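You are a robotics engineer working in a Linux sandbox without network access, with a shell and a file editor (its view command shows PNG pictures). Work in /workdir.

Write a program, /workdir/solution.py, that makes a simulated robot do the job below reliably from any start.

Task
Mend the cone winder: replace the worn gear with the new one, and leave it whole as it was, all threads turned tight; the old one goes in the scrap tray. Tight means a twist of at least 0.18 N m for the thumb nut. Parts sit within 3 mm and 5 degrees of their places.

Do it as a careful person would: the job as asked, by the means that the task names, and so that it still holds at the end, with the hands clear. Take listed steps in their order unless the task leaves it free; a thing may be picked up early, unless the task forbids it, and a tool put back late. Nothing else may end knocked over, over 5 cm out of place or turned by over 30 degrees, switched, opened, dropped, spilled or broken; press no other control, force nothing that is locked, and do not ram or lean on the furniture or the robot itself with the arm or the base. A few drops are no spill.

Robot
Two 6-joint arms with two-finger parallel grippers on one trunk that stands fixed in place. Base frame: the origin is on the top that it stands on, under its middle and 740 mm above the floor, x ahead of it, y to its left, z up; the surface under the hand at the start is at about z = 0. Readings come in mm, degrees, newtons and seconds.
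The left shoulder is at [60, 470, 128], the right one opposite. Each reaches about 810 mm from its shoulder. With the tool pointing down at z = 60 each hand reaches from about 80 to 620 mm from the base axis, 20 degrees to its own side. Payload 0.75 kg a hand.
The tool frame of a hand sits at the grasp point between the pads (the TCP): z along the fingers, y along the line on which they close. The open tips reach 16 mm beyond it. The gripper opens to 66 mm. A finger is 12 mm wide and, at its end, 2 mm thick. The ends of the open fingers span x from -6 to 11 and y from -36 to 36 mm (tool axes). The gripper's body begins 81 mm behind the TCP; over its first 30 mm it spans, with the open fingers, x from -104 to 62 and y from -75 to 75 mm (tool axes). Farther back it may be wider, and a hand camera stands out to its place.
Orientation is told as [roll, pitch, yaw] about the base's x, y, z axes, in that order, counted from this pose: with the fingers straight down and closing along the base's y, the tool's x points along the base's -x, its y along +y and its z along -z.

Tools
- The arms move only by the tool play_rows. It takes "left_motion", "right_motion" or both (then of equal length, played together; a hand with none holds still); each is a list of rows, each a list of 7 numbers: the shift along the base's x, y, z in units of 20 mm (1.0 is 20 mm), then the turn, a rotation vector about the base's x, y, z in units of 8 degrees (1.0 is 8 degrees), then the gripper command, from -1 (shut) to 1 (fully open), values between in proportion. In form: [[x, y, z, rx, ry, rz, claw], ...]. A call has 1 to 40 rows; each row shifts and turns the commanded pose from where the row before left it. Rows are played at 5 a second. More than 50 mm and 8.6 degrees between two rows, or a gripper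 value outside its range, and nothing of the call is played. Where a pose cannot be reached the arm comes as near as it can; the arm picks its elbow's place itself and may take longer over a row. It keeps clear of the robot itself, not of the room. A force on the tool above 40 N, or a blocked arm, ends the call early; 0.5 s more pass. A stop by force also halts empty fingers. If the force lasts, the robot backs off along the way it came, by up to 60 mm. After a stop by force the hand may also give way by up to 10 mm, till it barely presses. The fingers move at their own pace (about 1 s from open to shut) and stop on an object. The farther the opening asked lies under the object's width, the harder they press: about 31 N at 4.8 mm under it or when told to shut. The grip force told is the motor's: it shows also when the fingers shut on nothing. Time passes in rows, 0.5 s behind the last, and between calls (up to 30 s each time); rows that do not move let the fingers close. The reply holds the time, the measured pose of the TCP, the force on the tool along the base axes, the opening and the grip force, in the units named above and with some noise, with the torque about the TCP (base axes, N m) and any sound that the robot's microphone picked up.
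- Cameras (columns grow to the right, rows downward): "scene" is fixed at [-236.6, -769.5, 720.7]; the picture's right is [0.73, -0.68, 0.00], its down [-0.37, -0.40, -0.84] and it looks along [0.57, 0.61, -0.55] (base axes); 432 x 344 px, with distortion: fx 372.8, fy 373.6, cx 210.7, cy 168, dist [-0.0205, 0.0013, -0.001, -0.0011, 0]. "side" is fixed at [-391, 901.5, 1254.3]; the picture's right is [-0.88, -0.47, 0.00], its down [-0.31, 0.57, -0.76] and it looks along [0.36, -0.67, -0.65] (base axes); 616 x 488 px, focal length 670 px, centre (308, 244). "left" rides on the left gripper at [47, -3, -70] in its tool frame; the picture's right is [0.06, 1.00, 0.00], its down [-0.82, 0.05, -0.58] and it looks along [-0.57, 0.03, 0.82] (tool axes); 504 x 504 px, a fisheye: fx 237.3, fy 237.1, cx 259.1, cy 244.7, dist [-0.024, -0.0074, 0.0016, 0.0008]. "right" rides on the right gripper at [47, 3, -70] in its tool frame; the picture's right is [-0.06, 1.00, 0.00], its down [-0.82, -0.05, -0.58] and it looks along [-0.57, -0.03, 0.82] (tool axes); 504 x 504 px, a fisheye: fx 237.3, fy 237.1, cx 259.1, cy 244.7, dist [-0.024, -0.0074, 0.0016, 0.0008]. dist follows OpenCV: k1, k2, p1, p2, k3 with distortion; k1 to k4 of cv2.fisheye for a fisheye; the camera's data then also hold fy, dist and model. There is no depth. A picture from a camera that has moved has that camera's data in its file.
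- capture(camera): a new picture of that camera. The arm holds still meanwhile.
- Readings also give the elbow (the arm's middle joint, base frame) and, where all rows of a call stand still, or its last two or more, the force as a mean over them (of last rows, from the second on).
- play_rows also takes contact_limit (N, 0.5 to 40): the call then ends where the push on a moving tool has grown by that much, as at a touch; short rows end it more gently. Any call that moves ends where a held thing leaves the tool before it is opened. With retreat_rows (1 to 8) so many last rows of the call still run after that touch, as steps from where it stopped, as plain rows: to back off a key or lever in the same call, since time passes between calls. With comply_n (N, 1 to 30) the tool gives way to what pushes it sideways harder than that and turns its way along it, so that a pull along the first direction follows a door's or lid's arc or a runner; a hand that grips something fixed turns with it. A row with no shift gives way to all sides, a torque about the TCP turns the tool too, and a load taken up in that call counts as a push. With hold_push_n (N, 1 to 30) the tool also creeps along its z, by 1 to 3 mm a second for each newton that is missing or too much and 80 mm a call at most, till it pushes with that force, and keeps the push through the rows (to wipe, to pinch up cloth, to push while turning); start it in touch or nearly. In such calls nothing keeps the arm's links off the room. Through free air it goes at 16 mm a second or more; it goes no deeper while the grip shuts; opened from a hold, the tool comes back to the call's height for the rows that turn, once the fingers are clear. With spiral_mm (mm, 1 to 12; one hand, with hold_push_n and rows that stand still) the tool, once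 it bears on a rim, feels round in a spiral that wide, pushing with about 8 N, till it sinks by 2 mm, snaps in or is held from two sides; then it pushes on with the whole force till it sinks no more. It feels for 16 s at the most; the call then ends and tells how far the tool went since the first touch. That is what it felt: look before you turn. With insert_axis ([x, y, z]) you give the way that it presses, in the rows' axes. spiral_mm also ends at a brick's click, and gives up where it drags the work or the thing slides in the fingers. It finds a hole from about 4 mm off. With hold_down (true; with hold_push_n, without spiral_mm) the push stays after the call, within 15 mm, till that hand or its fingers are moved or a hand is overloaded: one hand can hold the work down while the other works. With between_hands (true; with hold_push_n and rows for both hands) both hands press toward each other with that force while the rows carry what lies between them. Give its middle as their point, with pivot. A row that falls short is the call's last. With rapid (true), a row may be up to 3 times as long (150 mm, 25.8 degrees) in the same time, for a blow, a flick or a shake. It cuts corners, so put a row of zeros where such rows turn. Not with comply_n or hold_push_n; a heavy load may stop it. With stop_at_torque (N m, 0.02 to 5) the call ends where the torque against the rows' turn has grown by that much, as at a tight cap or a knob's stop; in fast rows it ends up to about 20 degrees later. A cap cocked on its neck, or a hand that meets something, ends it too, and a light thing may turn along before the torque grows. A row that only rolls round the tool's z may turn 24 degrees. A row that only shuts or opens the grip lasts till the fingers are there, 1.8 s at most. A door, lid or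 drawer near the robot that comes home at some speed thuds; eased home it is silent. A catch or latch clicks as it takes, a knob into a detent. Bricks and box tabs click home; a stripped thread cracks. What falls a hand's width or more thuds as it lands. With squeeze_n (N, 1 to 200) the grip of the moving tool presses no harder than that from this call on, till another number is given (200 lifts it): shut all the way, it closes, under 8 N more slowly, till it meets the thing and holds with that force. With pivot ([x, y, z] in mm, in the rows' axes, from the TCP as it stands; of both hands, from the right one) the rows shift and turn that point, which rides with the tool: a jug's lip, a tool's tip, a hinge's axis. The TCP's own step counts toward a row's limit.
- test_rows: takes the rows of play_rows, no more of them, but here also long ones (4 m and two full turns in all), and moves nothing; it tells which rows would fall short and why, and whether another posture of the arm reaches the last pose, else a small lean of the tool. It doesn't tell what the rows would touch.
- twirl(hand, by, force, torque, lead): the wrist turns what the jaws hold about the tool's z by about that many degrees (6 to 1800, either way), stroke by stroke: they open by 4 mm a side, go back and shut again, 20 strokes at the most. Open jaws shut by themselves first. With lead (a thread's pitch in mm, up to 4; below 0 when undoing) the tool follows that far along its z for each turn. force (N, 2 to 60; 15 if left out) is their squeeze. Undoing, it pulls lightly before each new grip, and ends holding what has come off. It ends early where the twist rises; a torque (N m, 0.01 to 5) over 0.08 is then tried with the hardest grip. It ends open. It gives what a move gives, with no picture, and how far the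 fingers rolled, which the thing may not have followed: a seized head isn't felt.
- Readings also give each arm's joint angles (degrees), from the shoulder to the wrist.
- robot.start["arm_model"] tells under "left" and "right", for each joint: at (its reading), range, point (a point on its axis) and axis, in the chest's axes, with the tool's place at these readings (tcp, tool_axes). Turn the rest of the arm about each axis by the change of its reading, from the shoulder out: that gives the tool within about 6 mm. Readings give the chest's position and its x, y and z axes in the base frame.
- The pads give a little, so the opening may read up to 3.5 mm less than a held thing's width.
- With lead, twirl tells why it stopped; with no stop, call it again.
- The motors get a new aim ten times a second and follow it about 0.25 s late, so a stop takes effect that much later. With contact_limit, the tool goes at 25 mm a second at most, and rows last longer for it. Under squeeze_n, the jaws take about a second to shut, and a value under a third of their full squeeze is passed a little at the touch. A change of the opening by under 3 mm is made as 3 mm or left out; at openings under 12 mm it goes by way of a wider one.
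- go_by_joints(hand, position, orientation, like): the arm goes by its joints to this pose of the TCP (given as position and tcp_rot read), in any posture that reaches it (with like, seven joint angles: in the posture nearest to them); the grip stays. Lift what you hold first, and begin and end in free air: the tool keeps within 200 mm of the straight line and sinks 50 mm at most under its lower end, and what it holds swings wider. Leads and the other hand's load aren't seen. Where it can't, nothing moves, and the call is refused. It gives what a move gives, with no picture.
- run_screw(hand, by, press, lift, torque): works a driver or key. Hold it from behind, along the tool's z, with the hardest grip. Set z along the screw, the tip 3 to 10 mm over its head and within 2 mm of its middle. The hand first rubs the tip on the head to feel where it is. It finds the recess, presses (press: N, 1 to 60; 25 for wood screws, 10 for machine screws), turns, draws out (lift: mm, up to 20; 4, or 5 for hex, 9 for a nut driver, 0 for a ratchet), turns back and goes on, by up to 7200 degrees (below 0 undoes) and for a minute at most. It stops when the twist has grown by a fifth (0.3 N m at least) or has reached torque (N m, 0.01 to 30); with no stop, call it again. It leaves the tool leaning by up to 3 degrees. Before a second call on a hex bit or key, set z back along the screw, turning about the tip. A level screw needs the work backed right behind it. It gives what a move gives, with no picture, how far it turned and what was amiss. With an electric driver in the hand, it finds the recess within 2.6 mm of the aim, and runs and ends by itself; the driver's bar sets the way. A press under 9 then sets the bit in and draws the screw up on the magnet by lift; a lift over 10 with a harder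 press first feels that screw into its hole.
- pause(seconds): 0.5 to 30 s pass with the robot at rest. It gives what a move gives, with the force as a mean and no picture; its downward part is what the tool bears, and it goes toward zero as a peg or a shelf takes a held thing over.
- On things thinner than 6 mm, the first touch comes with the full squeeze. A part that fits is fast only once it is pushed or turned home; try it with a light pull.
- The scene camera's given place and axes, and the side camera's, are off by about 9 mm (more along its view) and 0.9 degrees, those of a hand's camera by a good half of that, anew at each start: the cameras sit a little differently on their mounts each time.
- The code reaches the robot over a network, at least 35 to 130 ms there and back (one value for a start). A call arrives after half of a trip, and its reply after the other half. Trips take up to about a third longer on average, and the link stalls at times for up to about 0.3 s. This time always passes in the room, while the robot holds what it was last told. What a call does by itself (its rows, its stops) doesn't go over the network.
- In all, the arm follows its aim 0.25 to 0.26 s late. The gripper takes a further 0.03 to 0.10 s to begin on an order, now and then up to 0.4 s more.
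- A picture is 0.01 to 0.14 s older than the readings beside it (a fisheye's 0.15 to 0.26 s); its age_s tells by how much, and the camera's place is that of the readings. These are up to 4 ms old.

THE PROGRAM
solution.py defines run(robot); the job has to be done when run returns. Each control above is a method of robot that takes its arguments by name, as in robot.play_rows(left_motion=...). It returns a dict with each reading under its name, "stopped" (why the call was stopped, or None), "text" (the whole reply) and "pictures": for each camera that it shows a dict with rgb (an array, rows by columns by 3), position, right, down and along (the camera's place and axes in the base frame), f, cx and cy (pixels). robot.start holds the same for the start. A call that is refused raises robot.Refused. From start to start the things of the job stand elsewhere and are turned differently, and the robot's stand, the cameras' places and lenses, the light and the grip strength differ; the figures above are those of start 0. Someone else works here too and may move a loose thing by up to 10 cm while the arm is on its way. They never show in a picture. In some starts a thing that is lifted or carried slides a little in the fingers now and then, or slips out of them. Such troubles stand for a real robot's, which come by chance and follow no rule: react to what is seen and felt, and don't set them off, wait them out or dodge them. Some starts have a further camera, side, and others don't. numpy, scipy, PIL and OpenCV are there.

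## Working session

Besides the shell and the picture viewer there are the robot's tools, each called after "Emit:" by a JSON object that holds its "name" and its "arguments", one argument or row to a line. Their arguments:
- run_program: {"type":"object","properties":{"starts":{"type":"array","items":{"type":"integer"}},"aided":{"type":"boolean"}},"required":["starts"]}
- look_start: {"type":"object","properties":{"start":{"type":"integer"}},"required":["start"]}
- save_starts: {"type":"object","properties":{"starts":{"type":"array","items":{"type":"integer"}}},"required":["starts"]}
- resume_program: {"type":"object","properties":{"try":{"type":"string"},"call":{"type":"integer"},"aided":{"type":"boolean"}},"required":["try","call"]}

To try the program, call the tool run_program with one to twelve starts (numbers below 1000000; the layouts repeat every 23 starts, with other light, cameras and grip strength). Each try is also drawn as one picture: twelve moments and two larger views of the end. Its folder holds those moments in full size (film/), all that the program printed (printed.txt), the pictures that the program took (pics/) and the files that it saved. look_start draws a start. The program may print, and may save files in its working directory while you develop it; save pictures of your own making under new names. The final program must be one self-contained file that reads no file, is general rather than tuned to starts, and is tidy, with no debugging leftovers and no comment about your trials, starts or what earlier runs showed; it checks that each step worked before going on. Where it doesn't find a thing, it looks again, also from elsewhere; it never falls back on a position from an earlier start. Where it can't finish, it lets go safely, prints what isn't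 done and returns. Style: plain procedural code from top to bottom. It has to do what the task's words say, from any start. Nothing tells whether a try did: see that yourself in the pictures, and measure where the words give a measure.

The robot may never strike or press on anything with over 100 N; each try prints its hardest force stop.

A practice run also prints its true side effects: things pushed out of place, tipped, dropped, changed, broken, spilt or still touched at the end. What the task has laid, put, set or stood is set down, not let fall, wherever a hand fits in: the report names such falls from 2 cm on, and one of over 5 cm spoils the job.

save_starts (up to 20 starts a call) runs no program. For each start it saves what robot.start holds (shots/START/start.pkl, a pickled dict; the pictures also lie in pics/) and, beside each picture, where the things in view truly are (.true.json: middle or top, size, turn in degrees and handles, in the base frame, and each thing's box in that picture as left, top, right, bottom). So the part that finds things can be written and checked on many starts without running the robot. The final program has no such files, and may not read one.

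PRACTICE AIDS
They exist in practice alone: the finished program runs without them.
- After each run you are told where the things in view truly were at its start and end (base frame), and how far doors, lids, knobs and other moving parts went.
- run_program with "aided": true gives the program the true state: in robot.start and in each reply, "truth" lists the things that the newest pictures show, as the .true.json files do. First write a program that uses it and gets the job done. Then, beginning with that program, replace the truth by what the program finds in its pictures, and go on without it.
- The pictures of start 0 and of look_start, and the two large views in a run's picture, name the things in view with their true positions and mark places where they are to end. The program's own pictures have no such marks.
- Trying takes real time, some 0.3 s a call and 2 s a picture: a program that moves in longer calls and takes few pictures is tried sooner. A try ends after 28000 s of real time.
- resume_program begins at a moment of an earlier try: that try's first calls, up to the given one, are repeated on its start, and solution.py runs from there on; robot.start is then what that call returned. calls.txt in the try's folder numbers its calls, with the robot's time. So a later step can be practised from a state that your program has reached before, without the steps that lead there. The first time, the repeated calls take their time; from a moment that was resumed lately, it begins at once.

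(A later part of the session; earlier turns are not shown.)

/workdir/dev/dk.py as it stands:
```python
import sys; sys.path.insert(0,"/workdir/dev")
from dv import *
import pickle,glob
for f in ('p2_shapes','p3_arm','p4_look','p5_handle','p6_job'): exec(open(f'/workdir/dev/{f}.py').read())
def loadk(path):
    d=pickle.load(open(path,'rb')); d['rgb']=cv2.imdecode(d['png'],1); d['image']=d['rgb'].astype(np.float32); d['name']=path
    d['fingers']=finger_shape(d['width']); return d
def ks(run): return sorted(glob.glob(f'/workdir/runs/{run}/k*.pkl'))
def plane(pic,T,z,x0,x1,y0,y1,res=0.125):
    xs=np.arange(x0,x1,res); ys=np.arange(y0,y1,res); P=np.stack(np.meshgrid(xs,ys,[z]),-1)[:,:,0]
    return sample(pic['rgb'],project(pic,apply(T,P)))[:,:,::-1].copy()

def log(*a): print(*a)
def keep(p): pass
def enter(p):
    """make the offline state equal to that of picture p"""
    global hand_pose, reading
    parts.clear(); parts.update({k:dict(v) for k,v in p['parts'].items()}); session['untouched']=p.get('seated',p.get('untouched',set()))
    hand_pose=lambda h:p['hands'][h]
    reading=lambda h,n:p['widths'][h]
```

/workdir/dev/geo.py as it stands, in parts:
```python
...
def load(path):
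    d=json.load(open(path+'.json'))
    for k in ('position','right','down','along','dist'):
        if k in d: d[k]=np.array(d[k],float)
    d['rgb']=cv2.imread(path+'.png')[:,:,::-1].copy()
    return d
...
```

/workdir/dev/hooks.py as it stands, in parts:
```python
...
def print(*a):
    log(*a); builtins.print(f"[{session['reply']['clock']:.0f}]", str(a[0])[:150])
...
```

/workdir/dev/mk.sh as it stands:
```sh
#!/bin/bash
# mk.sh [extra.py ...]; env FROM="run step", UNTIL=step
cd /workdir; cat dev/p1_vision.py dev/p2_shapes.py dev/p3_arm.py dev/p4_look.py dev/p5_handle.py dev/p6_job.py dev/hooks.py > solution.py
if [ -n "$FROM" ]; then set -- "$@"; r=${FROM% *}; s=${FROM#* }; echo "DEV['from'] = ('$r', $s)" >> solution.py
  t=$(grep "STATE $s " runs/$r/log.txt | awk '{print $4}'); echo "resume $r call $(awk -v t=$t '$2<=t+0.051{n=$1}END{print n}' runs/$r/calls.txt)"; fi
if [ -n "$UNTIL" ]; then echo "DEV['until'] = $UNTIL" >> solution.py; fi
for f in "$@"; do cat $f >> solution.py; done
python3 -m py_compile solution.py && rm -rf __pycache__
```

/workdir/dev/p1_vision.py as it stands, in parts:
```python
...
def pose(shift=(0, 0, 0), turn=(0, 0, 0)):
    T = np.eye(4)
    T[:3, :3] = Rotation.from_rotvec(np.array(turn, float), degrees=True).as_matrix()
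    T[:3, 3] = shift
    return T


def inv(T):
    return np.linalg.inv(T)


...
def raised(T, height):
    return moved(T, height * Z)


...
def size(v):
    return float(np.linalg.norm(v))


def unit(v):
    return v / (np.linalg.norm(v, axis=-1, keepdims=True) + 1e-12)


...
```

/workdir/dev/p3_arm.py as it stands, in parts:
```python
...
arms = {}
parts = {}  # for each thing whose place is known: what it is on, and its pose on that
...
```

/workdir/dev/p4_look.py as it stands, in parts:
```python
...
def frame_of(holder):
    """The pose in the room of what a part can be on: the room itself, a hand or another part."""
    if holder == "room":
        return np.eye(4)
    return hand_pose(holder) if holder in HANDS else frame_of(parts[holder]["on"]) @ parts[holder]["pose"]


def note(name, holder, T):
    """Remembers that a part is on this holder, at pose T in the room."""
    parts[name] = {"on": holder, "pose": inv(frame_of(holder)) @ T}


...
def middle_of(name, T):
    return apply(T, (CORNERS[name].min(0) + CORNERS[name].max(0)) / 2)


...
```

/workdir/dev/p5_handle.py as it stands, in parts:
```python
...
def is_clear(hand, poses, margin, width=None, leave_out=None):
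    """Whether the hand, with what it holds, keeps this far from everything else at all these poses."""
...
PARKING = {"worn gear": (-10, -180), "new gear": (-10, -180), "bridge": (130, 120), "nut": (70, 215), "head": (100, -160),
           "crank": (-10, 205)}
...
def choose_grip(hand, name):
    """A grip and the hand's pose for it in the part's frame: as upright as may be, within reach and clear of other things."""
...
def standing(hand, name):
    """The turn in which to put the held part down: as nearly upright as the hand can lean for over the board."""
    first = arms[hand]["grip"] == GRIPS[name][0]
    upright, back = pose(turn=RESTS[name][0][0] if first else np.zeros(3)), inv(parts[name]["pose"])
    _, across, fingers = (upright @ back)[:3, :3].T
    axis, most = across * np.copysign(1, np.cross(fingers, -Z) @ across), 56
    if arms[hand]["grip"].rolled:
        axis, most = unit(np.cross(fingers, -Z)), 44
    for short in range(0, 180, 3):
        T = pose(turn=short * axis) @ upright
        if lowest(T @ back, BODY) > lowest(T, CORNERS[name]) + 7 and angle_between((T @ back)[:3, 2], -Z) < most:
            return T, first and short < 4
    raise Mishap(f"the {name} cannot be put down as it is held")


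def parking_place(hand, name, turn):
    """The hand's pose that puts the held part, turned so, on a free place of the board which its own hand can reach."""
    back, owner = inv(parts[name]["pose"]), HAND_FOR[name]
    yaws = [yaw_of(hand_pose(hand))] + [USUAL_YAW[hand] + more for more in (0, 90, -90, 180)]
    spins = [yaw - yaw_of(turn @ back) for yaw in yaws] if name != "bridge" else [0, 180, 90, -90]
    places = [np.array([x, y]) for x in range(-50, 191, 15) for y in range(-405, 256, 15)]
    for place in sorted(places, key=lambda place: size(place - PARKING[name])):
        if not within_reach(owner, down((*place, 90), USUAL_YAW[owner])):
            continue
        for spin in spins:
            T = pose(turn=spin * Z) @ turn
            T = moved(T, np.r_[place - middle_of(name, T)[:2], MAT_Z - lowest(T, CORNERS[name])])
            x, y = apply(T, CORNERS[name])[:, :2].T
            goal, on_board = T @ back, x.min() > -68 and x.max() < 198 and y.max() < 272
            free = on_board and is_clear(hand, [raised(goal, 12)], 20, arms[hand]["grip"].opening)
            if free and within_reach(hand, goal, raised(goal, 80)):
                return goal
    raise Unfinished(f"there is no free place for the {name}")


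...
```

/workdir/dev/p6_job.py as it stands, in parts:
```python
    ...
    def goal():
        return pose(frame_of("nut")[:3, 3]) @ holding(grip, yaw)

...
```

Emit:
{"name": "resume_program", "arguments": {
  "try": "053_start602",
  "call": 212,
  "aided": true
}}

```text
start 602: the program ran to its end; ended at 510 s after 73 calls; force stops 0; side effects: none; picture: runs/058_start602/film.png
truly, at the start (base frame, mm): drive gear middle [255.0, 82.0, 58.0], turned -90.0 degrees; spindle gear middle [255.0, -40.0, 58.0], turned -90.0 degrees; new gear middle [186.0, -207.0, 23.0], turned 177.0 degrees; bridge plate middle [255.0, 30.0, 62.0], turned -90.0 degrees; thumb nut middle [255.0, 10.0, 75.0], turned -90.0 degrees; winding head middle [255.0, -40.0, 104.0], turned -90.0 degrees; winder crank middle [255.0, 99.0, 96.0], turned -90.0 degrees; worn gear middle [255.0, 10.0, 44.0], turned -84.0 degrees; scrap tray top [270.0, -340.0, 15.0], turned -90.0 degrees; cone winder base middle [255.0, 30.0, 44.0], turned -90.0 degrees; cone winder project board middle [320.0, -70.0, 6.0], turned -90.0 degrees; scrap tray middle [270.0, -340.0, 22.0], turned -90.0 degrees; paper tape roll middle [650.0, 220.0, 8.0], turned -90.0 degrees; blue t-shirt middle [422.0, 421.0, 34.0], its own corners (two of the hem, then the upper outer ends) [[422.0, 352.0, 2.0], [422.0, 409.0, 1.0], [516.0, 450.0, 1.0], [340.0, 362.0, 5.0]], the middle of its top edge [427.0, 512.0, 2.0], 21% lying open; cone winder leaflet middle [586.0, -409.0, 133.0], turned -89.0 degrees
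truly, at the end (base frame, mm): drive gear middle [254.0, 84.0, 58.0], turned -92.0 degrees; spindle gear middle [251.0, -38.0, 58.0], turned -92.0 degrees; new gear middle [186.0, -207.0, 23.0], turned 177.0 degrees; bridge plate middle [400.0, 131.0, 16.0], turned -90.0 degrees; thumb nut middle [340.0, 221.0, 19.0], turned -136.0 degrees; winding head middle [355.0, -154.0, 46.0], turned -92.0 degrees; winder crank middle [250.0, 220.0, 33.0], turned -1.0 degrees; worn gear middle [252.0, 12.0, 44.0], turned -86.0 degrees; scrap tray top [270.0, -340.0, 15.0], turned -90.0 degrees; scrap tray middle [270.0, -340.0, 22.0], turned -90.0 degrees; cone winder project board middle [320.0, -70.0, 6.0], turned -90.0 degrees; cone winder base middle [253.0, 32.0, 44.0], turned -91.0 degrees; blue t-shirt middle [422.0, 421.0, 34.0], its own corners (two of the hem, then the upper outer ends) [[422.0, 352.0, 2.0], [422.0, 409.0, 1.0], [516.0, 450.0, 1.0], [340.0, 362.0, 5.0]], the middle of its top edge [427.0, 512.0, 2.0], 21% lying open; cone winder leaflet middle [586.0, -409.0, 133.0], turned -89.0 degrees; ribbon reel middle [640.0, 315.0, 11.0], turned -20.0 degrees; paper tape roll middle [650.0, 220.0, 8.0], turned -90.0 degrees
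[448] Mishap: the way is out of the left arm's reach
[455] Mishap: the way is out of the left arm's reach
[460] Mishap: the way is out of the left arm's reach
[466] Mishap: the way is out of the left arm's reach
[472] Mishap: the way is out of the left arm's reach
[478] Mishap: the way is out of the left arm's reach
[484] Mishap: the way is out of the left arm's reach
[490] Mishap: the way is out of the left arm's reach
[510] Stopped, as it went wrong too often. Not done: take the bridge off; put the worn gear in the tray; put the new gear in; put the bridge back; put the n
```

```bash
cd /workdir && cat > dev/e26.py <<'EOF'
exec(open("/workdir/dev/dk.py").read())
np.set_printoptions(precision=2, suppress=True, linewidth=200)
def log(*a): pass
run='056_start602'; name='bridge'
K={int(k.split('_')[-1][:-4]):k for k in ks(run)}
arms.update(pickle.load(open(f'/workdir/runs/{run}/trace.pkl','rb'))[1])
p=loadk(K[4]); mid=pose(middle_of(name,np.eye(4)))
for place,roll in [((0,12,99),90),((0,12,99),-90),((90,20,26),90),((62,20,26),90),((-60,20,26),-90),((-100,20,15),-90),((2,20,88),36),((-2,20,88),-36),((20,20,58),70),((-20,20,58),-70)]:
    enter(p); note(name,'room',pose(place,roll*Y)@inv(mid))
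    c=choose_grip('left',name)
    if not c: print(place,roll,'no grip', bool(choose_grip('right',name))); continue
    at=frame_of(name)@c[1]; parts[name]={'on':'left','pose':inv(c[1])}; arms['left']['grip']=c[0]
    turn,steady=standing('left',name); goal=parking_place('left',name,turn)
    print(place,roll,'rolled',c[0].rolled,at[:3,3],at[:3,2],'-> down',steady,goal[:3,3],goal[:3,2],'top',(goal@inv(c[1]))[:3,2])
EOF
python3 dev/e26.py
```

```text
Traceback (most recent call last):
  File "/workdir/dev/e26.py", line 13, in <module>
    turn,steady=standing('left',name); goal=parking_place('left',name,turn)
                                            ~~~~~~~~~~~~~^^^^^^^^^^^^^^^^^^
  File "<string>", line 326, in parking_place
Unfinished: there is no free place for the bridge
```

```bash
cd /workdir && cat > /tmp/t.py <<'EOF'
exec(open('/workdir/dev/e26.py').read().split("for place,roll")[0])
enter(p); note(name,'room',pose((0,12,99),90*Y)@inv(mid))
c=choose_grip('left',name); at=frame_of(name)@c[1]; print(c[0],at)
parts[name]={'on':'left','pose':inv(c[1])}; arms['left']['grip']=c[0]
turn,steady=standing('left',name); print(turn, (turn@c[1]))
EOF
python3 /tmp/t.py
```

```text
Grip(centre=(-10, 22, 5), depth=5, opening=26, width=9.4, yaws=(90, -90), leans=(0, 60), rolled=-90) [[ -0.   -1.    0.    0.1]
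 [ -1.    0.    0.   17.6]
 [  0.    0.   -1.  120. ]
 [  0.    0.    0.    1. ]]
[[ 0.67  0.    0.74  0.  ]
 [ 0.    1.    0.    0.  ]
 [-0.74  0.    0.67  0.  ]
 [ 0.    0.    0.    1.  ]] [[ -0.    -0.74   0.67 -10.34]
 [ -1.     0.     0.    25.6 ]
 [ -0.    -0.67  -0.74  18.95]
 [  0.     0.     0.     1.  ]]
```

```bash
cd /workdir && python3 - <<'EOF'
p='/workdir/dev/p5_handle.py'; s=open(p).read()
s=s.replace("axis, most = unit(np.cross(fingers, -Z)), 44","axis, most = unit(np.cross(fingers, -Z)), 34")
s=s.replace("""    for place in sorted(places, key=lambda place: size(place - PARKING[name])):
""","""    places.sort(key=lambda place: size(place - PARKING[name]))
    for margin, place in [(margin, place) for margin in (20, 8) for place in places]:
""")
s=s.replace("""is_clear(hand, [raised(goal, 12)], 20, arms[hand]["grip"].opening)""","""is_clear(hand, [raised(goal, 12)], margin, arms[hand]["grip"].opening)""")
open(p,'w').write(s)
EOF
time python3 dev/e26.py
```

```text
(0, 12, 99) 90 rolled -90 [  0.1  17.6 120. ] [ 0.  0. -1.] -> down False [156.35 129.4   44.02] [-0.54  0.   -0.84] top [-0.84  0.    0.54]
(0, 12, 99) -90 rolled 90 [ -0.1  17.6 120. ] [ 0.  0. -1.] -> down False [156.35 140.6   44.02] [-0.54  0.   -0.84] top [-0.84  0.    0.54]
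(90, 20, 26) 90 rolled -90 [90.1 25.6 47. ] [ 0.  0. -1.] -> down False [156.35 129.4   44.02] [-0.54  0.   -0.84] top [-0.84  0.    0.54]
(62, 20, 26) 90 no grip False
(-60, 20, 26) -90 no grip False
(-100, 20, 15) -90 rolled 90 [-100.1   25.6   36. ] [ 0.  0. -1.] -> down False [156.35 140.6   44.02] [-0.54  0.   -0.84] top [-0.84  0.    0.54]
(2, 20, 88) 36 rolled 0 [ 9.99 25.6  99.  ] [-0.59  0.   -0.81] -> down True [145.   125.6   29.75] [ 0.  0. -1.] top [0. 0. 1.]
(-2, 20, 88) -36 rolled 0 [-8.44 30.33 98.08] [ 0.53 -0.42 -0.73] -> down True [144.28 109.67  28.09] [ 0.    0.42 -0.91] top [-0. -0.  1.]
(20, 20, 58) 70 rolled -90 [12.91 25.6  77.77] [ 0.34  0.   -0.94] -> down False [156.35 129.4   44.02] [-0.54  0.   -0.84] top [-0.84  0.    0.54]
(-20, 20, 58) -70 rolled 90 [-12.91  25.6   77.77] [-0.34  0.   -0.94] -> down False [156.35 140.6   44.02] [-0.54  0.   -0.84] top [-0.84  0.    0.54]
real	0m8.163s
user	0m8.142s
sys	0m0.068s
```

```bash
cd /workdir && mkdir -p dev/old/ctx12 && cp dev/p[1-6]_*.py dev/old/ctx12/ && dev/mk.sh && tail -3 solution.py
```

```text
    finally: save_trace()
def mean_force(hand):
    play(hand, [row_of(hand, np.zeros(6))] * 3); return session["reply"].get(hand + "_mean force")
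```

Emit:
{"name": "run_program", "arguments": {
  "starts": [612,613,614,615,616,617,618,619,620,621,622,623]
}}

```text
start 612: the program ran to its end; ended at 1165 s after 642 calls; force stops 0; side effects: none; picture: runs/059_start612/film.png
truly, at the start (base frame, mm): drive gear middle [255.0, 82.0, 58.0], turned -90.0 degrees; spindle gear middle [255.0, -40.0, 58.0], turned -90.0 degrees; new gear middle [175.0, -182.0, 22.0], turned 102.0 degrees; bridge plate middle [255.0, 30.0, 62.0], turned -90.0 degrees; thumb nut middle [255.0, 10.0, 75.0], turned -90.0 degrees; winding head middle [255.0, -40.0, 104.0], turned -90.0 degrees; winder crank middle [255.0, 99.0, 96.0], turned -90.0 degrees; worn gear middle [255.0, 10.0, 44.0], turned -84.0 degrees; scrap tray top [270.0, -340.0, 15.0], turned -90.0 degrees; cone winder base middle [255.0, 30.0, 44.0], turned -90.0 degrees; cone winder project board middle [320.0, -70.0, 6.0], turned -90.0 degrees; scrap tray middle [270.0, -340.0, 22.0], turned -90.0 degrees; cone winder leaflet middle [585.0, -379.0, 133.0], turned -89.0 degrees; paper tape roll middle [650.0, 220.0, 8.0], turned -90.0 degrees; blue t-shirt middle [422.0, 421.0, 34.0], its own corners (two of the hem, then the upper outer ends) [[422.0, 352.0, 2.0], [422.0, 409.0, 1.0], [516.0, 450.0, 1.0], [340.0, 362.0, 5.0]], the middle of its top edge [427.0, 512.0, 2.0], 21% lying open; ribbon reel middle [640.0, 315.0, 11.0], turned -20.0 degrees
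truly, at the end (base frame, mm): drive gear middle [256.0, 87.0, 58.0], turned -90.0 degrees; spindle gear middle [257.0, -35.0, 58.0], turned -89.0 degrees; new gear middle [257.0, 15.0, 44.0], turned 30.0 degrees; bridge plate middle [256.0, 35.0, 62.0], turned -89.0 degrees; thumb nut middle [257.0, 15.0, 75.0], turned 60.0 degrees; winding head middle [257.0, -35.0, 103.0], turned -91.0 degrees; winder crank middle [256.0, 104.0, 96.0], turned -90.0 degrees; worn gear middle [271.0, -341.0, 27.0], turned -85.0 degrees; scrap tray top [270.0, -340.0, 15.0], turned -90.0 degrees; scrap tray middle [270.0, -340.0, 22.0], turned -90.0 degrees; cone winder project board middle [320.0, -70.0, 6.0], turned -90.0 degrees; cone winder base middle [257.0, 35.0, 44.0], turned -89.0 degrees; blue t-shirt middle [422.0, 421.0, 34.0], its own corners (two of the hem, then the upper outer ends) [[422.0, 352.0, 2.0], [422.0, 409.0, 1.0], [516.0, 450.0, 1.0], [340.0, 362.0, 5.0]], the middle of its top edge [427.0, 512.0, 2.0], 21% lying open; cone winder leaflet middle [585.0, -379.0, 133.0], turned -89.0 degrees; ribbon reel middle [640.0, 315.0, 11.0], turned -20.0 degrees; paper tape roll middle [650.0, 220.0, 8.0], turned -90.0 degrees
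[443] Mishap: the left arm was stopped on its way (stopped in row 4 (left hand): the held thing left the tool; the commanded pose is now the measured one)
[492] Mishap: the nut did not turn (stopped in row 14 (left hand): the held thing left the tool; the commanded pose is now the measured one)
[1165] The cone winder is mended, and the worn gear is in the scrap tray.

start 613: the program ran to its end; ended at 1042 s after 585 calls; force stops 0; side effects: none; picture: runs/059_start613/film.png
truly, at the start (base frame, mm): drive gear middle [255.0, 82.0, 58.0], turned -90.0 degrees; spindle gear middle [255.0, -40.0, 58.0], turned -90.0 degrees; new gear middle [221.0, -198.0, 23.0], turned 28.0 degrees; bridge plate middle [255.0, 30.0, 62.0], turned -90.0 degrees; thumb nut middle [255.0, 10.0, 75.0], turned -90.0 degrees; winding head middle [255.0, -40.0, 104.0], turned -90.0 degrees; winder crank middle [255.0, 99.0, 96.0], turned -90.0 degrees; worn gear middle [255.0, 10.0, 44.0], turned -84.0 degrees; scrap tray top [270.0, -340.0, 15.0], turned -90.0 degrees; cone winder base middle [255.0, 30.0, 44.0], turned -90.0 degrees; cone winder project board middle [320.0, -70.0, 6.0], turned -90.0 degrees; scrap tray middle [270.0, -340.0, 22.0], turned -90.0 degrees; cone winder leaflet middle [585.0, -415.0, 133.0], turned -91.0 degrees; paper tape roll middle [650.0, 220.0, 8.0], turned -90.0 degrees; blue t-shirt middle [422.0, 421.0, 34.0], its own corners (two of the hem, then the upper outer ends) [[422.0, 352.0, 2.0], [422.0, 409.0, 1.0], [516.0, 450.0, 1.0], [340.0, 362.0, 5.0]], the middle of its top edge [427.0, 512.0, 2.0], 21% lying open; ribbon reel middle [640.0, 315.0, 11.0], turned -20.0 degrees
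truly, at the end (base frame, mm): drive gear middle [253.0, 85.0, 58.0], turned -91.0 degrees; spindle gear middle [251.0, -36.0, 58.0], turned -92.0 degrees; new gear middle [252.0, 13.0, 44.0], turned 30.0 degrees; bridge plate middle [252.0, 33.0, 62.0], turned -91.0 degrees; thumb nut middle [251.0, 13.0, 75.0], turned 131.0 degrees; winding head middle [251.0, -36.0, 103.0], turned -91.0 degrees; winder crank middle [253.0, 102.0, 96.0], turned -91.0 degrees; worn gear middle [269.0, -338.0, 27.0], turned -85.0 degrees; scrap tray top [270.0, -339.0, 15.0], turned -90.0 degrees; scrap tray middle [270.0, -339.0, 22.0], turned -90.0 degrees; cone winder project board middle [320.0, -69.0, 6.0], turned -90.0 degrees; cone winder base middle [252.0, 33.0, 44.0], turned -91.0 degrees; blue t-shirt middle [422.0, 421.0, 34.0], its own corners (two of the hem, then the upper outer ends) [[422.0, 352.0, 2.0], [422.0, 409.0, 1.0], [516.0, 450.0, 1.0], [340.0, 362.0, 5.0]], the middle of its top edge [427.0, 512.0, 2.0], 21% lying open; cone winder leaflet middle [585.0, -415.0, 133.0], turned -91.0 degrees; ribbon reel middle [640.0, 315.0, 11.0], turned -20.0 degrees; paper tape roll middle [650.0, 220.0, 8.0], turned -90.0 degrees
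[1042] The cone winder is mended, and the worn gear is in the scrap tray.

start 614: the program ran to its end; ended at 1039 s after 586 calls; force stops 0; side effects: none; picture: runs/059_start614/film.png
truly, at the start (base frame, mm): drive gear middle [255.0, 82.0, 58.0], turned -90.0 degrees; spindle gear middle [255.0, -40.0, 58.0], turned -90.0 degrees; new gear middle [148.0, -218.0, 12.0], turned 83.0 degrees; bridge plate middle [255.0, 30.0, 62.0], turned -90.0 degrees; thumb nut middle [255.0, 10.0, 75.0], turned -90.0 degrees; winding head middle [255.0, -40.0, 104.0], turned -90.0 degrees; winder crank middle [255.0, 99.0, 96.0], turned -90.0 degrees; worn gear middle [255.0, 10.0, 44.0], turned -84.0 degrees; scrap tray top [286.0, -243.0, 15.0], turned -116.0 degrees; cone winder base middle [255.0, 30.0, 44.0], turned -90.0 degrees; scrap tray middle [286.0, -243.0, 22.0], turned -116.0 degrees; cone winder project board middle [320.0, -70.0, 6.0], turned -90.0 degrees; cone winder leaflet middle [582.0, -388.0, 133.0], turned -87.0 degrees; paper tape roll middle [650.0, 220.0, 8.0], turned -90.0 degrees; blue t-shirt middle [422.0, 421.0, 34.0], its own corners (two of the hem, then the upper outer ends) [[422.0, 352.0, 2.0], [422.0, 409.0, 1.0], [516.0, 450.0, 1.0], [340.0, 362.0, 5.0]], the middle of its top edge [427.0, 512.0, 2.0], 21% lying open; ribbon reel middle [640.0, 315.0, 11.0], turned -20.0 degrees
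truly, at the end (base frame, mm): drive gear middle [255.0, 82.0, 58.0], turned -91.0 degrees; spindle gear middle [255.0, -40.0, 58.0], turned -90.0 degrees; new gear middle [255.0, 10.0, 44.0], turned 80.0 degrees; bridge plate middle [255.0, 31.0, 62.0], turned -90.0 degrees; thumb nut middle [255.0, 10.0, 75.0], turned 131.0 degrees; winding head middle [255.0, -40.0, 103.0], turned -91.0 degrees; winder crank middle [255.0, 99.0, 96.0], turned -91.0 degrees; worn gear middle [288.0, -243.0, 27.0], turned -85.0 degrees; scrap tray top [286.0, -243.0, 15.0], turned -116.0 degrees; scrap tray middle [286.0, -243.0, 22.0], turned -116.0 degrees; cone winder project board middle [320.0, -70.0, 6.0], turned -90.0 degrees; cone winder base middle [255.0, 30.0, 44.0], turned -90.0 degrees; blue t-shirt middle [422.0, 421.0, 34.0], its own corners (two of the hem, then the upper outer ends) [[422.0, 352.0, 2.0], [422.0, 409.0, 1.0], [516.0, 450.0, 1.0], [340.0, 362.0, 5.0]], the middle of its top edge [427.0, 512.0, 2.0], 21% lying open; cone winder leaflet middle [582.0, -388.0, 133.0], turned -87.0 degrees; ribbon reel middle [640.0, 315.0, 11.0], turned -20.0 degrees; paper tape roll middle [650.0, 220.0, 8.0], turned -90.0 degrees
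[1039] The cone winder is mended, and the worn gear is in the scrap tray.

start 615: the program ran to its end; ended at 1145 s after 640 calls; force stops 0; side effects: none; picture: runs/059_start615/film.png
truly, at the start (base frame, mm): drive gear middle [255.0, 82.0, 58.0], turned -90.0 degrees; spindle gear middle [255.0, -40.0, 58.0], turned -90.0 degrees; new gear middle [147.0, -233.0, 17.0], turned -123.0 degrees; bridge plate middle [255.0, 30.0, 62.0], turned -90.0 degrees; thumb nut middle [255.0, 10.0, 75.0], turned -90.0 degrees; winding head middle [255.0, -40.0, 104.0], turned -90.0 degrees; winder crank middle [255.0, 99.0, 96.0], turned -90.0 degrees; worn gear middle [255.0, 10.0, 44.0], turned -84.0 degrees; scrap tray top [270.0, -340.0, 15.0], turned -90.0 degrees; cone winder base middle [255.0, 30.0, 44.0], turned -90.0 degrees; scrap tray middle [270.0, -340.0, 22.0], turned -90.0 degrees; cone winder project board middle [320.0, -70.0, 6.0], turned -90.0 degrees; cone winder leaflet middle [571.0, -388.0, 133.0], turned -90.0 degrees; blue t-shirt middle [422.0, 421.0, 34.0], its own corners (two of the hem, then the upper outer ends) [[422.0, 352.0, 2.0], [422.0, 409.0, 1.0], [516.0, 450.0, 1.0], [340.0, 362.0, 5.0]], the middle of its top edge [427.0, 512.0, 2.0], 21% lying open; paper tape roll middle [650.0, 220.0, 8.0], turned -90.0 degrees; ribbon reel middle [640.0, 315.0, 11.0], turned -20.0 degrees
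truly, at the end (base frame, mm): drive gear middle [255.0, 82.0, 58.0], turned -91.0 degrees; spindle gear middle [255.0, -40.0, 58.0], turned -90.0 degrees; new gear middle [255.0, 10.0, 44.0], turned -123.0 degrees; bridge plate middle [255.0, 30.0, 62.0], turned -90.0 degrees; thumb nut middle [255.0, 10.0, 75.0], turned -165.0 degrees; winding head middle [255.0, -40.0, 103.0], turned -91.0 degrees; winder crank middle [255.0, 99.0, 96.0], turned -91.0 degrees; worn gear middle [271.0, -341.0, 27.0], turned -87.0 degrees; scrap tray top [270.0, -340.0, 15.0], turned -90.0 degrees; scrap tray middle [270.0, -340.0, 22.0], turned -90.0 degrees; cone winder project board middle [320.0, -70.0, 6.0], turned -90.0 degrees; cone winder base middle [255.0, 30.0, 44.0], turned -90.0 degrees; blue t-shirt middle [422.0, 421.0, 34.0], its own corners (two of the hem, then the upper outer ends) [[422.0, 352.0, 2.0], [422.0, 409.0, 1.0], [516.0, 450.0, 1.0], [340.0, 362.0, 5.0]], the middle of its top edge [427.0, 512.0, 2.0], 21% lying open; cone winder leaflet middle [571.0, -388.0, 133.0], turned -90.0 degrees; paper tape roll middle [650.0, 220.0, 8.0], turned -90.0 degrees; yarn cake middle [630.0, 430.0, 30.0], turned -70.0 degrees
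[439] Mishap: the left arm was stopped on its way (stopped in row 6 (left hand): the held thing left the tool; the commanded pose is now the measured one)
[1145] The cone winder is mended, and the worn gear is in the scrap tray.

start 616: the program ran to its end; ended at 1015 s after 592 calls; force stops 0; side effects: none; picture: runs/059_start616/film.png
truly, at the start (base frame, mm): drive gear middle [255.0, 82.0, 58.0], turned -90.0 degrees; spindle gear middle [255.0, -40.0, 58.0], turned -90.0 degrees; new gear middle [233.0, -226.0, 23.0], turned 59.0 degrees; bridge plate middle [255.0, 30.0, 62.0], turned -90.0 degrees; thumb nut middle [255.0, 10.0, 75.0], turned -90.0 degrees; winding head middle [255.0, -40.0, 104.0], turned -90.0 degrees; winder crank middle [255.0, 99.0, 96.0], turned -90.0 degrees; worn gear middle [255.0, 10.0, 44.0], turned -84.0 degrees; scrap tray top [270.0, -340.0, 15.0], turned -90.0 degrees; cone winder base middle [255.0, 30.0, 44.0], turned -90.0 degrees; cone winder project board middle [320.0, -70.0, 6.0], turned -90.0 degrees; scrap tray middle [270.0, -340.0, 22.0], turned -90.0 degrees; cone winder leaflet middle [583.0, -390.0, 133.0], turned -92.0 degrees; paper tape roll middle [650.0, 220.0, 8.0], turned -90.0 degrees; blue t-shirt middle [422.0, 421.0, 34.0], its own corners (two of the hem, then the upper outer ends) [[422.0, 352.0, 2.0], [422.0, 409.0, 1.0], [516.0, 450.0, 1.0], [340.0, 362.0, 5.0]], the middle of its top edge [427.0, 512.0, 2.0], 21% lying open; ribbon reel middle [640.0, 315.0, 11.0], turned -20.0 degrees
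truly, at the end (base frame, mm): drive gear middle [255.0, 82.0, 58.0], turned -90.0 degrees; spindle gear middle [255.0, -40.0, 58.0], turned -90.0 degrees; new gear middle [255.0, 10.0, 44.0], turned 61.0 degrees; bridge plate middle [255.0, 30.0, 62.0], turned -90.0 degrees; thumb nut middle [255.0, 10.0, 75.0], turned -57.0 degrees; winding head middle [255.0, -40.0, 103.0], turned -91.0 degrees; winder crank middle [255.0, 99.0, 96.0], turned -90.0 degrees; worn gear middle [271.0, -340.0, 27.0], turned -89.0 degrees; scrap tray top [270.0, -340.0, 15.0], turned -90.0 degrees; scrap tray middle [270.0, -340.0, 22.0], turned -90.0 degrees; cone winder project board middle [320.0, -70.0, 6.0], turned -90.0 degrees; cone winder base middle [255.0, 30.0, 44.0], turned -90.0 degrees; blue t-shirt middle [422.0, 421.0, 34.0], its own corners (two of the hem, then the upper outer ends) [[422.0, 352.0, 2.0], [422.0, 409.0, 1.0], [516.0, 450.0, 1.0], [340.0, 362.0, 5.0]], the middle of its top edge [427.0, 512.0, 2.0], 21% lying open; cone winder leaflet middle [583.0, -390.0, 133.0], turned -92.0 degrees; ribbon reel middle [640.0, 315.0, 11.0], turned -20.0 degrees; paper tape roll middle [650.0, 220.0, 8.0], turned -90.0 degrees
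[1015] The cone winder is mended, and the worn gear is in the scrap tray.

start 617: the program ran to its end; ended at 1071 s after 621 calls; force stops 0; side effects: none; picture: runs/059_start617/film.png
truly, at the start (base frame, mm): drive gear middle [255.0, 82.0, 58.0], turned -90.0 degrees; spindle gear middle [255.0, -40.0, 58.0], turned -90.0 degrees; new gear middle [169.0, -183.0, 20.0], turned 26.0 degrees; bridge plate middle [255.0, 30.0, 62.0], turned -90.0 degrees; thumb nut middle [255.0, 10.0, 75.0], turned -90.0 degrees; winding head middle [255.0, -40.0, 104.0], turned -90.0 degrees; winder crank middle [255.0, 99.0, 96.0], turned -90.0 degrees; worn gear middle [255.0, 10.0, 44.0], turned -84.0 degrees; scrap tray top [270.0, -340.0, 15.0], turned -90.0 degrees; cone winder base middle [255.0, 30.0, 44.0], turned -90.0 degrees; cone winder project board middle [320.0, -70.0, 6.0], turned -90.0 degrees; scrap tray middle [270.0, -340.0, 22.0], turned -90.0 degrees; cone winder leaflet middle [585.0, -390.0, 133.0], turned -90.0 degrees; paper tape roll middle [650.0, 220.0, 8.0], turned -90.0 degrees; blue t-shirt middle [422.0, 421.0, 34.0], its own corners (two of the hem, then the upper outer ends) [[422.0, 352.0, 2.0], [422.0, 409.0, 1.0], [516.0, 450.0, 1.0], [340.0, 362.0, 5.0]], the middle of its top edge [427.0, 512.0, 2.0], 21% lying open; ribbon reel middle [640.0, 315.0, 11.0], turned -20.0 degrees
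truly, at the end (base frame, mm): drive gear middle [255.0, 83.0, 58.0], turned -90.0 degrees; spindle gear middle [255.0, -39.0, 58.0], turned -90.0 degrees; new gear middle [255.0, 11.0, 44.0], turned -55.0 degrees; bridge plate middle [255.0, 30.0, 62.0], turned -90.0 degrees; thumb nut middle [255.0, 11.0, 75.0], turned -50.0 degrees; winding head middle [255.0, -39.0, 103.0], turned -91.0 degrees; winder crank middle [255.0, 100.0, 96.0], turned -90.0 degrees; worn gear middle [269.0, -339.0, 27.0], turned -85.0 degrees; scrap tray top [270.0, -339.0, 15.0], turned -90.0 degrees; scrap tray middle [270.0, -339.0, 22.0], turned -90.0 degrees; cone winder project board middle [320.0, -70.0, 6.0], turned -90.0 degrees; cone winder base middle [255.0, 31.0, 44.0], turned -90.0 degrees; blue t-shirt middle [422.0, 421.0, 34.0], its own corners (two of the hem, then the upper outer ends) [[422.0, 352.0, 2.0], [422.0, 409.0, 1.0], [516.0, 450.0, 1.0], [340.0, 362.0, 5.0]], the middle of its top edge [427.0, 512.0, 2.0], 21% lying open; cone winder leaflet middle [585.0, -390.0, 133.0], turned -90.0 degrees; ribbon reel middle [640.0, 315.0, 11.0], turned -20.0 degrees; paper tape roll middle [650.0, 220.0, 8.0], turned -90.0 degrees
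[600] Mishap: the bridge does not go down
[619] Mishap: the bridge does not go down
[1071] The cone winder is mended, and the worn gear is in the scrap tray.

start 618: the program ran to its end; ended at 1065 s after 618 calls; force stops 0; side effects: none; picture: runs/059_start618/film.png
truly, at the start (base frame, mm): drive gear middle [255.0, 82.0, 58.0], turned -90.0 degrees; spindle gear middle [255.0, -40.0, 58.0], turned -90.0 degrees; new gear middle [158.0, -232.0, 18.0], turned -126.0 degrees; bridge plate middle [255.0, 30.0, 62.0], turned -90.0 degrees; thumb nut middle [255.0, 10.0, 75.0], turned -90.0 degrees; winding head middle [255.0, -40.0, 104.0], turned -90.0 degrees; winder crank middle [255.0, 99.0, 96.0], turned -90.0 degrees; worn gear middle [255.0, 10.0, 44.0], turned -84.0 degrees; scrap tray top [270.0, -340.0, 15.0], turned -90.0 degrees; cone winder base middle [255.0, 30.0, 44.0], turned -90.0 degrees; scrap tray middle [270.0, -340.0, 22.0], turned -90.0 degrees; cone winder project board middle [320.0, -70.0, 6.0], turned -90.0 degrees; cone winder leaflet middle [581.0, -376.0, 133.0], turned -91.0 degrees; paper tape roll middle [650.0, 220.0, 8.0], turned -90.0 degrees; blue t-shirt middle [422.0, 421.0, 34.0], its own corners (two of the hem, then the upper outer ends) [[422.0, 352.0, 2.0], [422.0, 409.0, 1.0], [516.0, 450.0, 1.0], [340.0, 362.0, 5.0]], the middle of its top edge [427.0, 512.0, 2.0], 21% lying open; ribbon reel middle [640.0, 315.0, 11.0], turned -20.0 degrees
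truly, at the end (base frame, mm): drive gear middle [254.0, 83.0, 58.0], turned -92.0 degrees; spindle gear middle [253.0, -39.0, 58.0], turned -91.0 degrees; new gear middle [253.0, 12.0, 44.0], turned 158.0 degrees; bridge plate middle [254.0, 31.0, 62.0], turned -90.0 degrees; thumb nut middle [253.0, 12.0, 75.0], turned -47.0 degrees; winding head middle [253.0, -38.0, 103.0], turned -92.0 degrees; winder crank middle [254.0, 100.0, 96.0], turned -91.0 degrees; worn gear middle [269.0, -340.0, 27.0], turned -86.0 degrees; scrap tray top [270.0, -339.0, 15.0], turned -90.0 degrees; scrap tray middle [270.0, -339.0, 22.0], turned -90.0 degrees; cone winder project board middle [320.0, -69.0, 6.0], turned -90.0 degrees; cone winder base middle [253.0, 32.0, 44.0], turned -90.0 degrees; blue t-shirt middle [422.0, 421.0, 34.0], its own corners (two of the hem, then the upper outer ends) [[422.0, 352.0, 2.0], [422.0, 409.0, 1.0], [516.0, 450.0, 1.0], [340.0, 362.0, 5.0]], the middle of its top edge [427.0, 512.0, 2.0], 21% lying open; cone winder leaflet middle [581.0, -376.0, 133.0], turned -91.0 degrees; ribbon reel middle [640.0, 315.0, 11.0], turned -20.0 degrees; paper tape roll middle [650.0, 220.0, 8.0], turned -90.0 degrees
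[593] Mishap: the bridge does not go down
[616] Mishap: the bridge does not go down
[1064] The cone winder is mended, and the worn gear is in the scrap tray.

start 619: the program ran to its end; ended at 1094 s after 628 calls; force stops 0; side effects: none; picture: runs/059_start619/film.png
truly, at the start (base frame, mm): drive gear middle [255.0, 82.0, 58.0], turned -90.0 degrees; spindle gear middle [255.0, -40.0, 58.0], turned -90.0 degrees; new gear middle [207.0, -186.0, 23.0], turned -54.0 degrees; bridge plate middle [255.0, 30.0, 62.0], turned -90.0 degrees; thumb nut middle [255.0, 10.0, 75.0], turned -90.0 degrees; winding head middle [255.0, -40.0, 104.0], turned -90.0 degrees; winder crank middle [255.0, 99.0, 96.0], turned -90.0 degrees; worn gear middle [255.0, 10.0, 44.0], turned -84.0 degrees; scrap tray top [270.0, -340.0, 15.0], turned -90.0 degrees; cone winder base middle [255.0, 30.0, 44.0], turned -90.0 degrees; cone winder project board middle [320.0, -70.0, 6.0], turned -90.0 degrees; scrap tray middle [270.0, -340.0, 22.0], turned -90.0 degrees; cone winder leaflet middle [585.0, -390.0, 133.0], turned -90.0 degrees; blue t-shirt middle [422.0, 421.0, 34.0], its own corners (two of the hem, then the upper outer ends) [[422.0, 352.0, 2.0], [422.0, 409.0, 1.0], [516.0, 450.0, 1.0], [340.0, 362.0, 5.0]], the middle of its top edge [427.0, 512.0, 2.0], 21% lying open; paper tape roll middle [650.0, 220.0, 8.0], turned -90.0 degrees; ribbon reel middle [640.0, 315.0, 11.0], turned -20.0 degrees
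truly, at the end (base frame, mm): drive gear middle [255.0, 82.0, 58.0], turned -90.0 degrees; spindle gear middle [255.0, -40.0, 58.0], turned -88.0 degrees; new gear middle [255.0, 10.0, 44.0], turned -55.0 degrees; bridge plate middle [256.0, 29.0, 62.0], turned -90.0 degrees; thumb nut middle [255.0, 10.0, 75.0], turned -66.0 degrees; winding head middle [255.0, -40.0, 103.0], turned -91.0 degrees; winder crank middle [255.0, 99.0, 96.0], turned -90.0 degrees; worn gear middle [270.0, -339.0, 27.0], turned -85.0 degrees; scrap tray top [270.0, -340.0, 15.0], turned -90.0 degrees; scrap tray middle [270.0, -340.0, 22.0], turned -90.0 degrees; cone winder project board middle [320.0, -70.0, 6.0], turned -90.0 degrees; cone winder base middle [255.0, 30.0, 44.0], turned -90.0 degrees; blue t-shirt middle [422.0, 421.0, 34.0], its own corners (two of the hem, then the upper outer ends) [[422.0, 352.0, 2.0], [422.0, 409.0, 1.0], [516.0, 450.0, 1.0], [340.0, 362.0, 5.0]], the middle of its top edge [427.0, 512.0, 2.0], 21% lying open; cone winder leaflet middle [585.0, -390.0, 133.0], turned -90.0 degrees; ribbon reel middle [640.0, 315.0, 11.0], turned -20.0 degrees; paper tape roll middle [650.0, 220.0, 8.0], turned -90.0 degrees
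[622] Mishap: the bridge does not go down
[1094] The cone winder is mended, and the worn gear is in the scrap tray.

start 620: the program ran to its end; ended at 1047 s after 580 calls; force stops 0; side effects: none; picture: runs/059_start620/film.png
truly, at the start (base frame, mm): drive gear middle [255.0, 82.0, 58.0], turned -90.0 degrees; spindle gear middle [255.0, -40.0, 58.0], turned -90.0 degrees; new gear middle [150.0, -220.0, 18.0], turned 100.0 degrees; bridge plate middle [255.0, 30.0, 62.0], turned -90.0 degrees; thumb nut middle [255.0, 10.0, 75.0], turned -90.0 degrees; winding head middle [255.0, -40.0, 104.0], turned -90.0 degrees; winder crank middle [255.0, 99.0, 96.0], turned -90.0 degrees; worn gear middle [255.0, 10.0, 44.0], turned -84.0 degrees; scrap tray top [276.0, -259.0, 15.0], turned -93.0 degrees; cone winder base middle [255.0, 30.0, 44.0], turned -90.0 degrees; scrap tray middle [276.0, -259.0, 22.0], turned -93.0 degrees; cone winder project board middle [320.0, -70.0, 6.0], turned -90.0 degrees; cone winder leaflet middle [585.0, -390.0, 133.0], turned -90.0 degrees; paper tape roll middle [650.0, 220.0, 8.0], turned -90.0 degrees; blue t-shirt middle [422.0, 421.0, 34.0], its own corners (two of the hem, then the upper outer ends) [[422.0, 352.0, 2.0], [422.0, 409.0, 1.0], [516.0, 450.0, 1.0], [340.0, 362.0, 5.0]], the middle of its top edge [427.0, 512.0, 2.0], 21% lying open; ribbon reel middle [640.0, 315.0, 11.0], turned -20.0 degrees
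truly, at the end (base frame, mm): drive gear middle [255.0, 82.0, 58.0], turned -91.0 degrees; spindle gear middle [255.0, -40.0, 58.0], turned -91.0 degrees; new gear middle [255.0, 10.0, 44.0], turned 30.0 degrees; bridge plate middle [254.0, 30.0, 62.0], turned -90.0 degrees; thumb nut middle [255.0, 10.0, 75.0], turned -48.0 degrees; winding head middle [255.0, -40.0, 103.0], turned -90.0 degrees; winder crank middle [255.0, 99.0, 96.0], turned -90.0 degrees; worn gear middle [276.0, -259.0, 27.0], turned -85.0 degrees; scrap tray top [276.0, -259.0, 15.0], turned -93.0 degrees; scrap tray middle [276.0, -259.0, 22.0], turned -93.0 degrees; cone winder project board middle [320.0, -70.0, 6.0], turned -90.0 degrees; cone winder base middle [255.0, 30.0, 44.0], turned -90.0 degrees; blue t-shirt middle [422.0, 421.0, 34.0], its own corners (two of the hem, then the upper outer ends) [[422.0, 352.0, 2.0], [422.0, 409.0, 1.0], [516.0, 450.0, 1.0], [340.0, 362.0, 5.0]], the middle of its top edge [427.0, 512.0, 2.0], 21% lying open; cone winder leaflet middle [585.0, -390.0, 133.0], turned -90.0 degrees; ribbon reel middle [640.0, 315.0, 11.0], turned -20.0 degrees; paper tape roll middle [650.0, 220.0, 8.0], turned -90.0 degrees
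[1047] The cone winder is mended, and the worn gear is in the scrap tray.

start 621: the program ran to its end; ended at 1090 s after 607 calls; force stops 0; side effects: none; picture: runs/059_start621/film.png
truly, at the start (base frame, mm): drive gear middle [255.0, 82.0, 58.0], turned -90.0 degrees; spindle gear middle [255.0, -40.0, 58.0], turned -90.0 degrees; new gear middle [208.0, -172.0, 23.0], turned -121.0 degrees; bridge plate middle [255.0, 30.0, 62.0], turned -90.0 degrees; thumb nut middle [255.0, 10.0, 75.0], turned -90.0 degrees; winding head middle [255.0, -40.0, 104.0], turned -90.0 degrees; winder crank middle [255.0, 99.0, 96.0], turned -90.0 degrees; worn gear middle [255.0, 10.0, 44.0], turned -84.0 degrees; scrap tray top [270.0, -340.0, 15.0], turned -90.0 degrees; cone winder base middle [255.0, 30.0, 44.0], turned -90.0 degrees; scrap tray middle [270.0, -340.0, 22.0], turned -90.0 degrees; cone winder project board middle [320.0, -70.0, 6.0], turned -90.0 degrees; cone winder leaflet middle [574.0, -405.0, 133.0], turned -90.0 degrees; blue t-shirt middle [422.0, 421.0, 34.0], its own corners (two of the hem, then the upper outer ends) [[422.0, 352.0, 2.0], [422.0, 409.0, 1.0], [516.0, 450.0, 1.0], [340.0, 362.0, 5.0]], the middle of its top edge [427.0, 512.0, 2.0], 21% lying open; paper tape roll middle [650.0, 220.0, 8.0], turned -90.0 degrees; ribbon reel middle [640.0, 315.0, 11.0], turned -20.0 degrees
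truly, at the end (base frame, mm): drive gear middle [255.0, 83.0, 58.0], turned -90.0 degrees; spindle gear middle [255.0, -39.0, 58.0], turned -91.0 degrees; new gear middle [254.0, 11.0, 44.0], turned -122.0 degrees; bridge plate middle [254.0, 31.0, 62.0], turned -90.0 degrees; thumb nut middle [255.0, 11.0, 75.0], turned 128.0 degrees; winding head middle [255.0, -39.0, 103.0], turned -94.0 degrees; winder crank middle [255.0, 100.0, 96.0], turned -90.0 degrees; worn gear middle [270.0, -339.0, 27.0], turned -85.0 degrees; scrap tray top [270.0, -340.0, 15.0], turned -90.0 degrees; scrap tray middle [270.0, -340.0, 22.0], turned -90.0 degrees; cone winder project board middle [320.0, -70.0, 6.0], turned -90.0 degrees; cone winder base middle [255.0, 31.0, 44.0], turned -90.0 degrees; blue t-shirt middle [422.0, 421.0, 34.0], its own corners (two of the hem, then the upper outer ends) [[422.0, 352.0, 2.0], [422.0, 409.0, 1.0], [516.0, 450.0, 1.0], [340.0, 362.0, 5.0]], the middle of its top edge [427.0, 512.0, 2.0], 21% lying open; cone winder leaflet middle [574.0, -405.0, 133.0], turned -90.0 degrees; ribbon reel middle [640.0, 315.0, 11.0], turned -20.0 degrees; paper tape roll middle [650.0, 220.0, 8.0], turned -90.0 degrees
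[534] Mishap: the new gear is not where it was
[1090] The cone winder is mended, and the worn gear is in the scrap tray.

start 622: the program ran to its end; ended at 1085 s after 582 calls; force stops 0; side effects: none; picture: runs/059_start622/film.png
truly, at the start (base frame, mm): drive gear middle [255.0, 82.0, 58.0], turned -90.0 degrees; spindle gear middle [255.0, -40.0, 58.0], turned -90.0 degrees; new gear middle [161.0, -240.0, 19.0], turned -94.0 degrees; bridge plate middle [255.0, 30.0, 62.0], turned -90.0 degrees; thumb nut middle [255.0, 10.0, 75.0], turned -90.0 degrees; winding head middle [255.0, -40.0, 104.0], turned -90.0 degrees; winder crank middle [255.0, 99.0, 96.0], turned -90.0 degrees; worn gear middle [255.0, 10.0, 44.0], turned -84.0 degrees; scrap tray top [270.0, -340.0, 15.0], turned -90.0 degrees; cone winder base middle [255.0, 30.0, 44.0], turned -90.0 degrees; cone winder project board middle [320.0, -70.0, 6.0], turned -90.0 degrees; scrap tray middle [270.0, -340.0, 22.0], turned -90.0 degrees; cone winder leaflet middle [580.0, -402.0, 133.0], turned -91.0 degrees; paper tape roll middle [650.0, 220.0, 8.0], turned -90.0 degrees; blue t-shirt middle [422.0, 421.0, 34.0], its own corners (two of the hem, then the upper outer ends) [[422.0, 352.0, 2.0], [422.0, 409.0, 1.0], [516.0, 450.0, 1.0], [340.0, 362.0, 5.0]], the middle of its top edge [427.0, 512.0, 2.0], 21% lying open; ribbon reel middle [640.0, 315.0, 11.0], turned -20.0 degrees
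truly, at the end (base frame, mm): drive gear middle [255.0, 82.0, 58.0], turned -91.0 degrees; spindle gear middle [255.0, -40.0, 58.0], turned -89.0 degrees; new gear middle [255.0, 10.0, 44.0], turned -166.0 degrees; bridge plate middle [255.0, 29.0, 62.0], turned -90.0 degrees; thumb nut middle [255.0, 10.0, 75.0], turned -52.0 degrees; winding head middle [255.0, -40.0, 103.0], turned -90.0 degrees; winder crank middle [255.0, 99.0, 96.0], turned -90.0 degrees; worn gear middle [269.0, -340.0, 27.0], turned -85.0 degrees; scrap tray top [270.0, -340.0, 15.0], turned -90.0 degrees; scrap tray middle [270.0, -340.0, 22.0], turned -90.0 degrees; cone winder project board middle [320.0, -70.0, 6.0], turned -90.0 degrees; cone winder base middle [255.0, 30.0, 44.0], turned -90.0 degrees; blue t-shirt middle [422.0, 421.0, 34.0], its own corners (two of the hem, then the upper outer ends) [[422.0, 352.0, 2.0], [422.0, 409.0, 1.0], [516.0, 450.0, 1.0], [340.0, 362.0, 5.0]], the middle of its top edge [427.0, 512.0, 2.0], 21% lying open; cone winder leaflet middle [580.0, -402.0, 133.0], turned -91.0 degrees; ribbon reel middle [640.0, 315.0, 11.0], turned -20.0 degrees; paper tape roll middle [650.0, 220.0, 8.0], turned -90.0 degrees
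[1085] The cone winder is mended, and the worn gear is in the scrap tray.

start 623: the program ran to its end; ended at 1012 s after 566 calls; force stops 0; side effects: none; picture: runs/059_start623/film.png
truly, at the start (base frame, mm): drive gear middle [255.0, 82.0, 58.0], turned -90.0 degrees; spindle gear middle [255.0, -40.0, 58.0], turned -90.0 degrees; new gear middle [234.0, -227.0, 23.0], turned 104.0 degrees; bridge plate middle [255.0, 30.0, 62.0], turned -90.0 degrees; thumb nut middle [255.0, 10.0, 75.0], turned -90.0 degrees; winding head middle [255.0, -40.0, 104.0], turned -90.0 degrees; winder crank middle [255.0, 99.0, 96.0], turned -90.0 degrees; worn gear middle [255.0, 10.0, 44.0], turned -84.0 degrees; scrap tray top [270.0, -340.0, 15.0], turned -90.0 degrees; cone winder base middle [255.0, 30.0, 44.0], turned -90.0 degrees; cone winder project board middle [320.0, -70.0, 6.0], turned -90.0 degrees; scrap tray middle [270.0, -340.0, 22.0], turned -90.0 degrees; cone winder leaflet middle [584.0, -412.0, 133.0], turned -90.0 degrees; paper tape roll middle [650.0, 220.0, 8.0], turned -90.0 degrees; blue t-shirt middle [422.0, 421.0, 34.0], its own corners (two of the hem, then the upper outer ends) [[422.0, 352.0, 2.0], [422.0, 409.0, 1.0], [516.0, 450.0, 1.0], [340.0, 362.0, 5.0]], the middle of its top edge [427.0, 512.0, 2.0], 21% lying open; ribbon reel middle [640.0, 315.0, 11.0], turned -20.0 degrees
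truly, at the end (base frame, mm): drive gear middle [255.0, 83.0, 58.0], turned -90.0 degrees; spindle gear middle [254.0, -39.0, 58.0], turned -89.0 degrees; new gear middle [255.0, 11.0, 44.0], turned 103.0 degrees; bridge plate middle [254.0, 30.0, 62.0], turned -90.0 degrees; thumb nut middle [254.0, 11.0, 75.0], turned -48.0 degrees; winding head middle [254.0, -39.0, 103.0], turned -89.0 degrees; winder crank middle [255.0, 100.0, 96.0], turned -90.0 degrees; worn gear middle [270.0, -339.0, 27.0], turned -84.0 degrees; scrap tray top [270.0, -340.0, 15.0], turned -90.0 degrees; scrap tray middle [270.0, -340.0, 22.0], turned -90.0 degrees; cone winder project board middle [320.0, -70.0, 6.0], turned -90.0 degrees; cone winder base middle [254.0, 31.0, 44.0], turned -90.0 degrees; blue t-shirt middle [422.0, 421.0, 34.0], its own corners (two of the hem, then the upper outer ends) [[422.0, 352.0, 2.0], [422.0, 409.0, 1.0], [516.0, 450.0, 1.0], [340.0, 362.0, 5.0]], the middle of its top edge [427.0, 512.0, 2.0], 21% lying open; cone winder leaflet middle [584.0, -412.0, 133.0], turned -90.0 degrees; ribbon reel middle [640.0, 315.0, 11.0], turned -20.0 degrees; paper tape roll middle [650.0, 220.0, 8.0], turned -90.0 degrees
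[1012] The cone winder is mended, and the worn gear is in the scrap tray.
```

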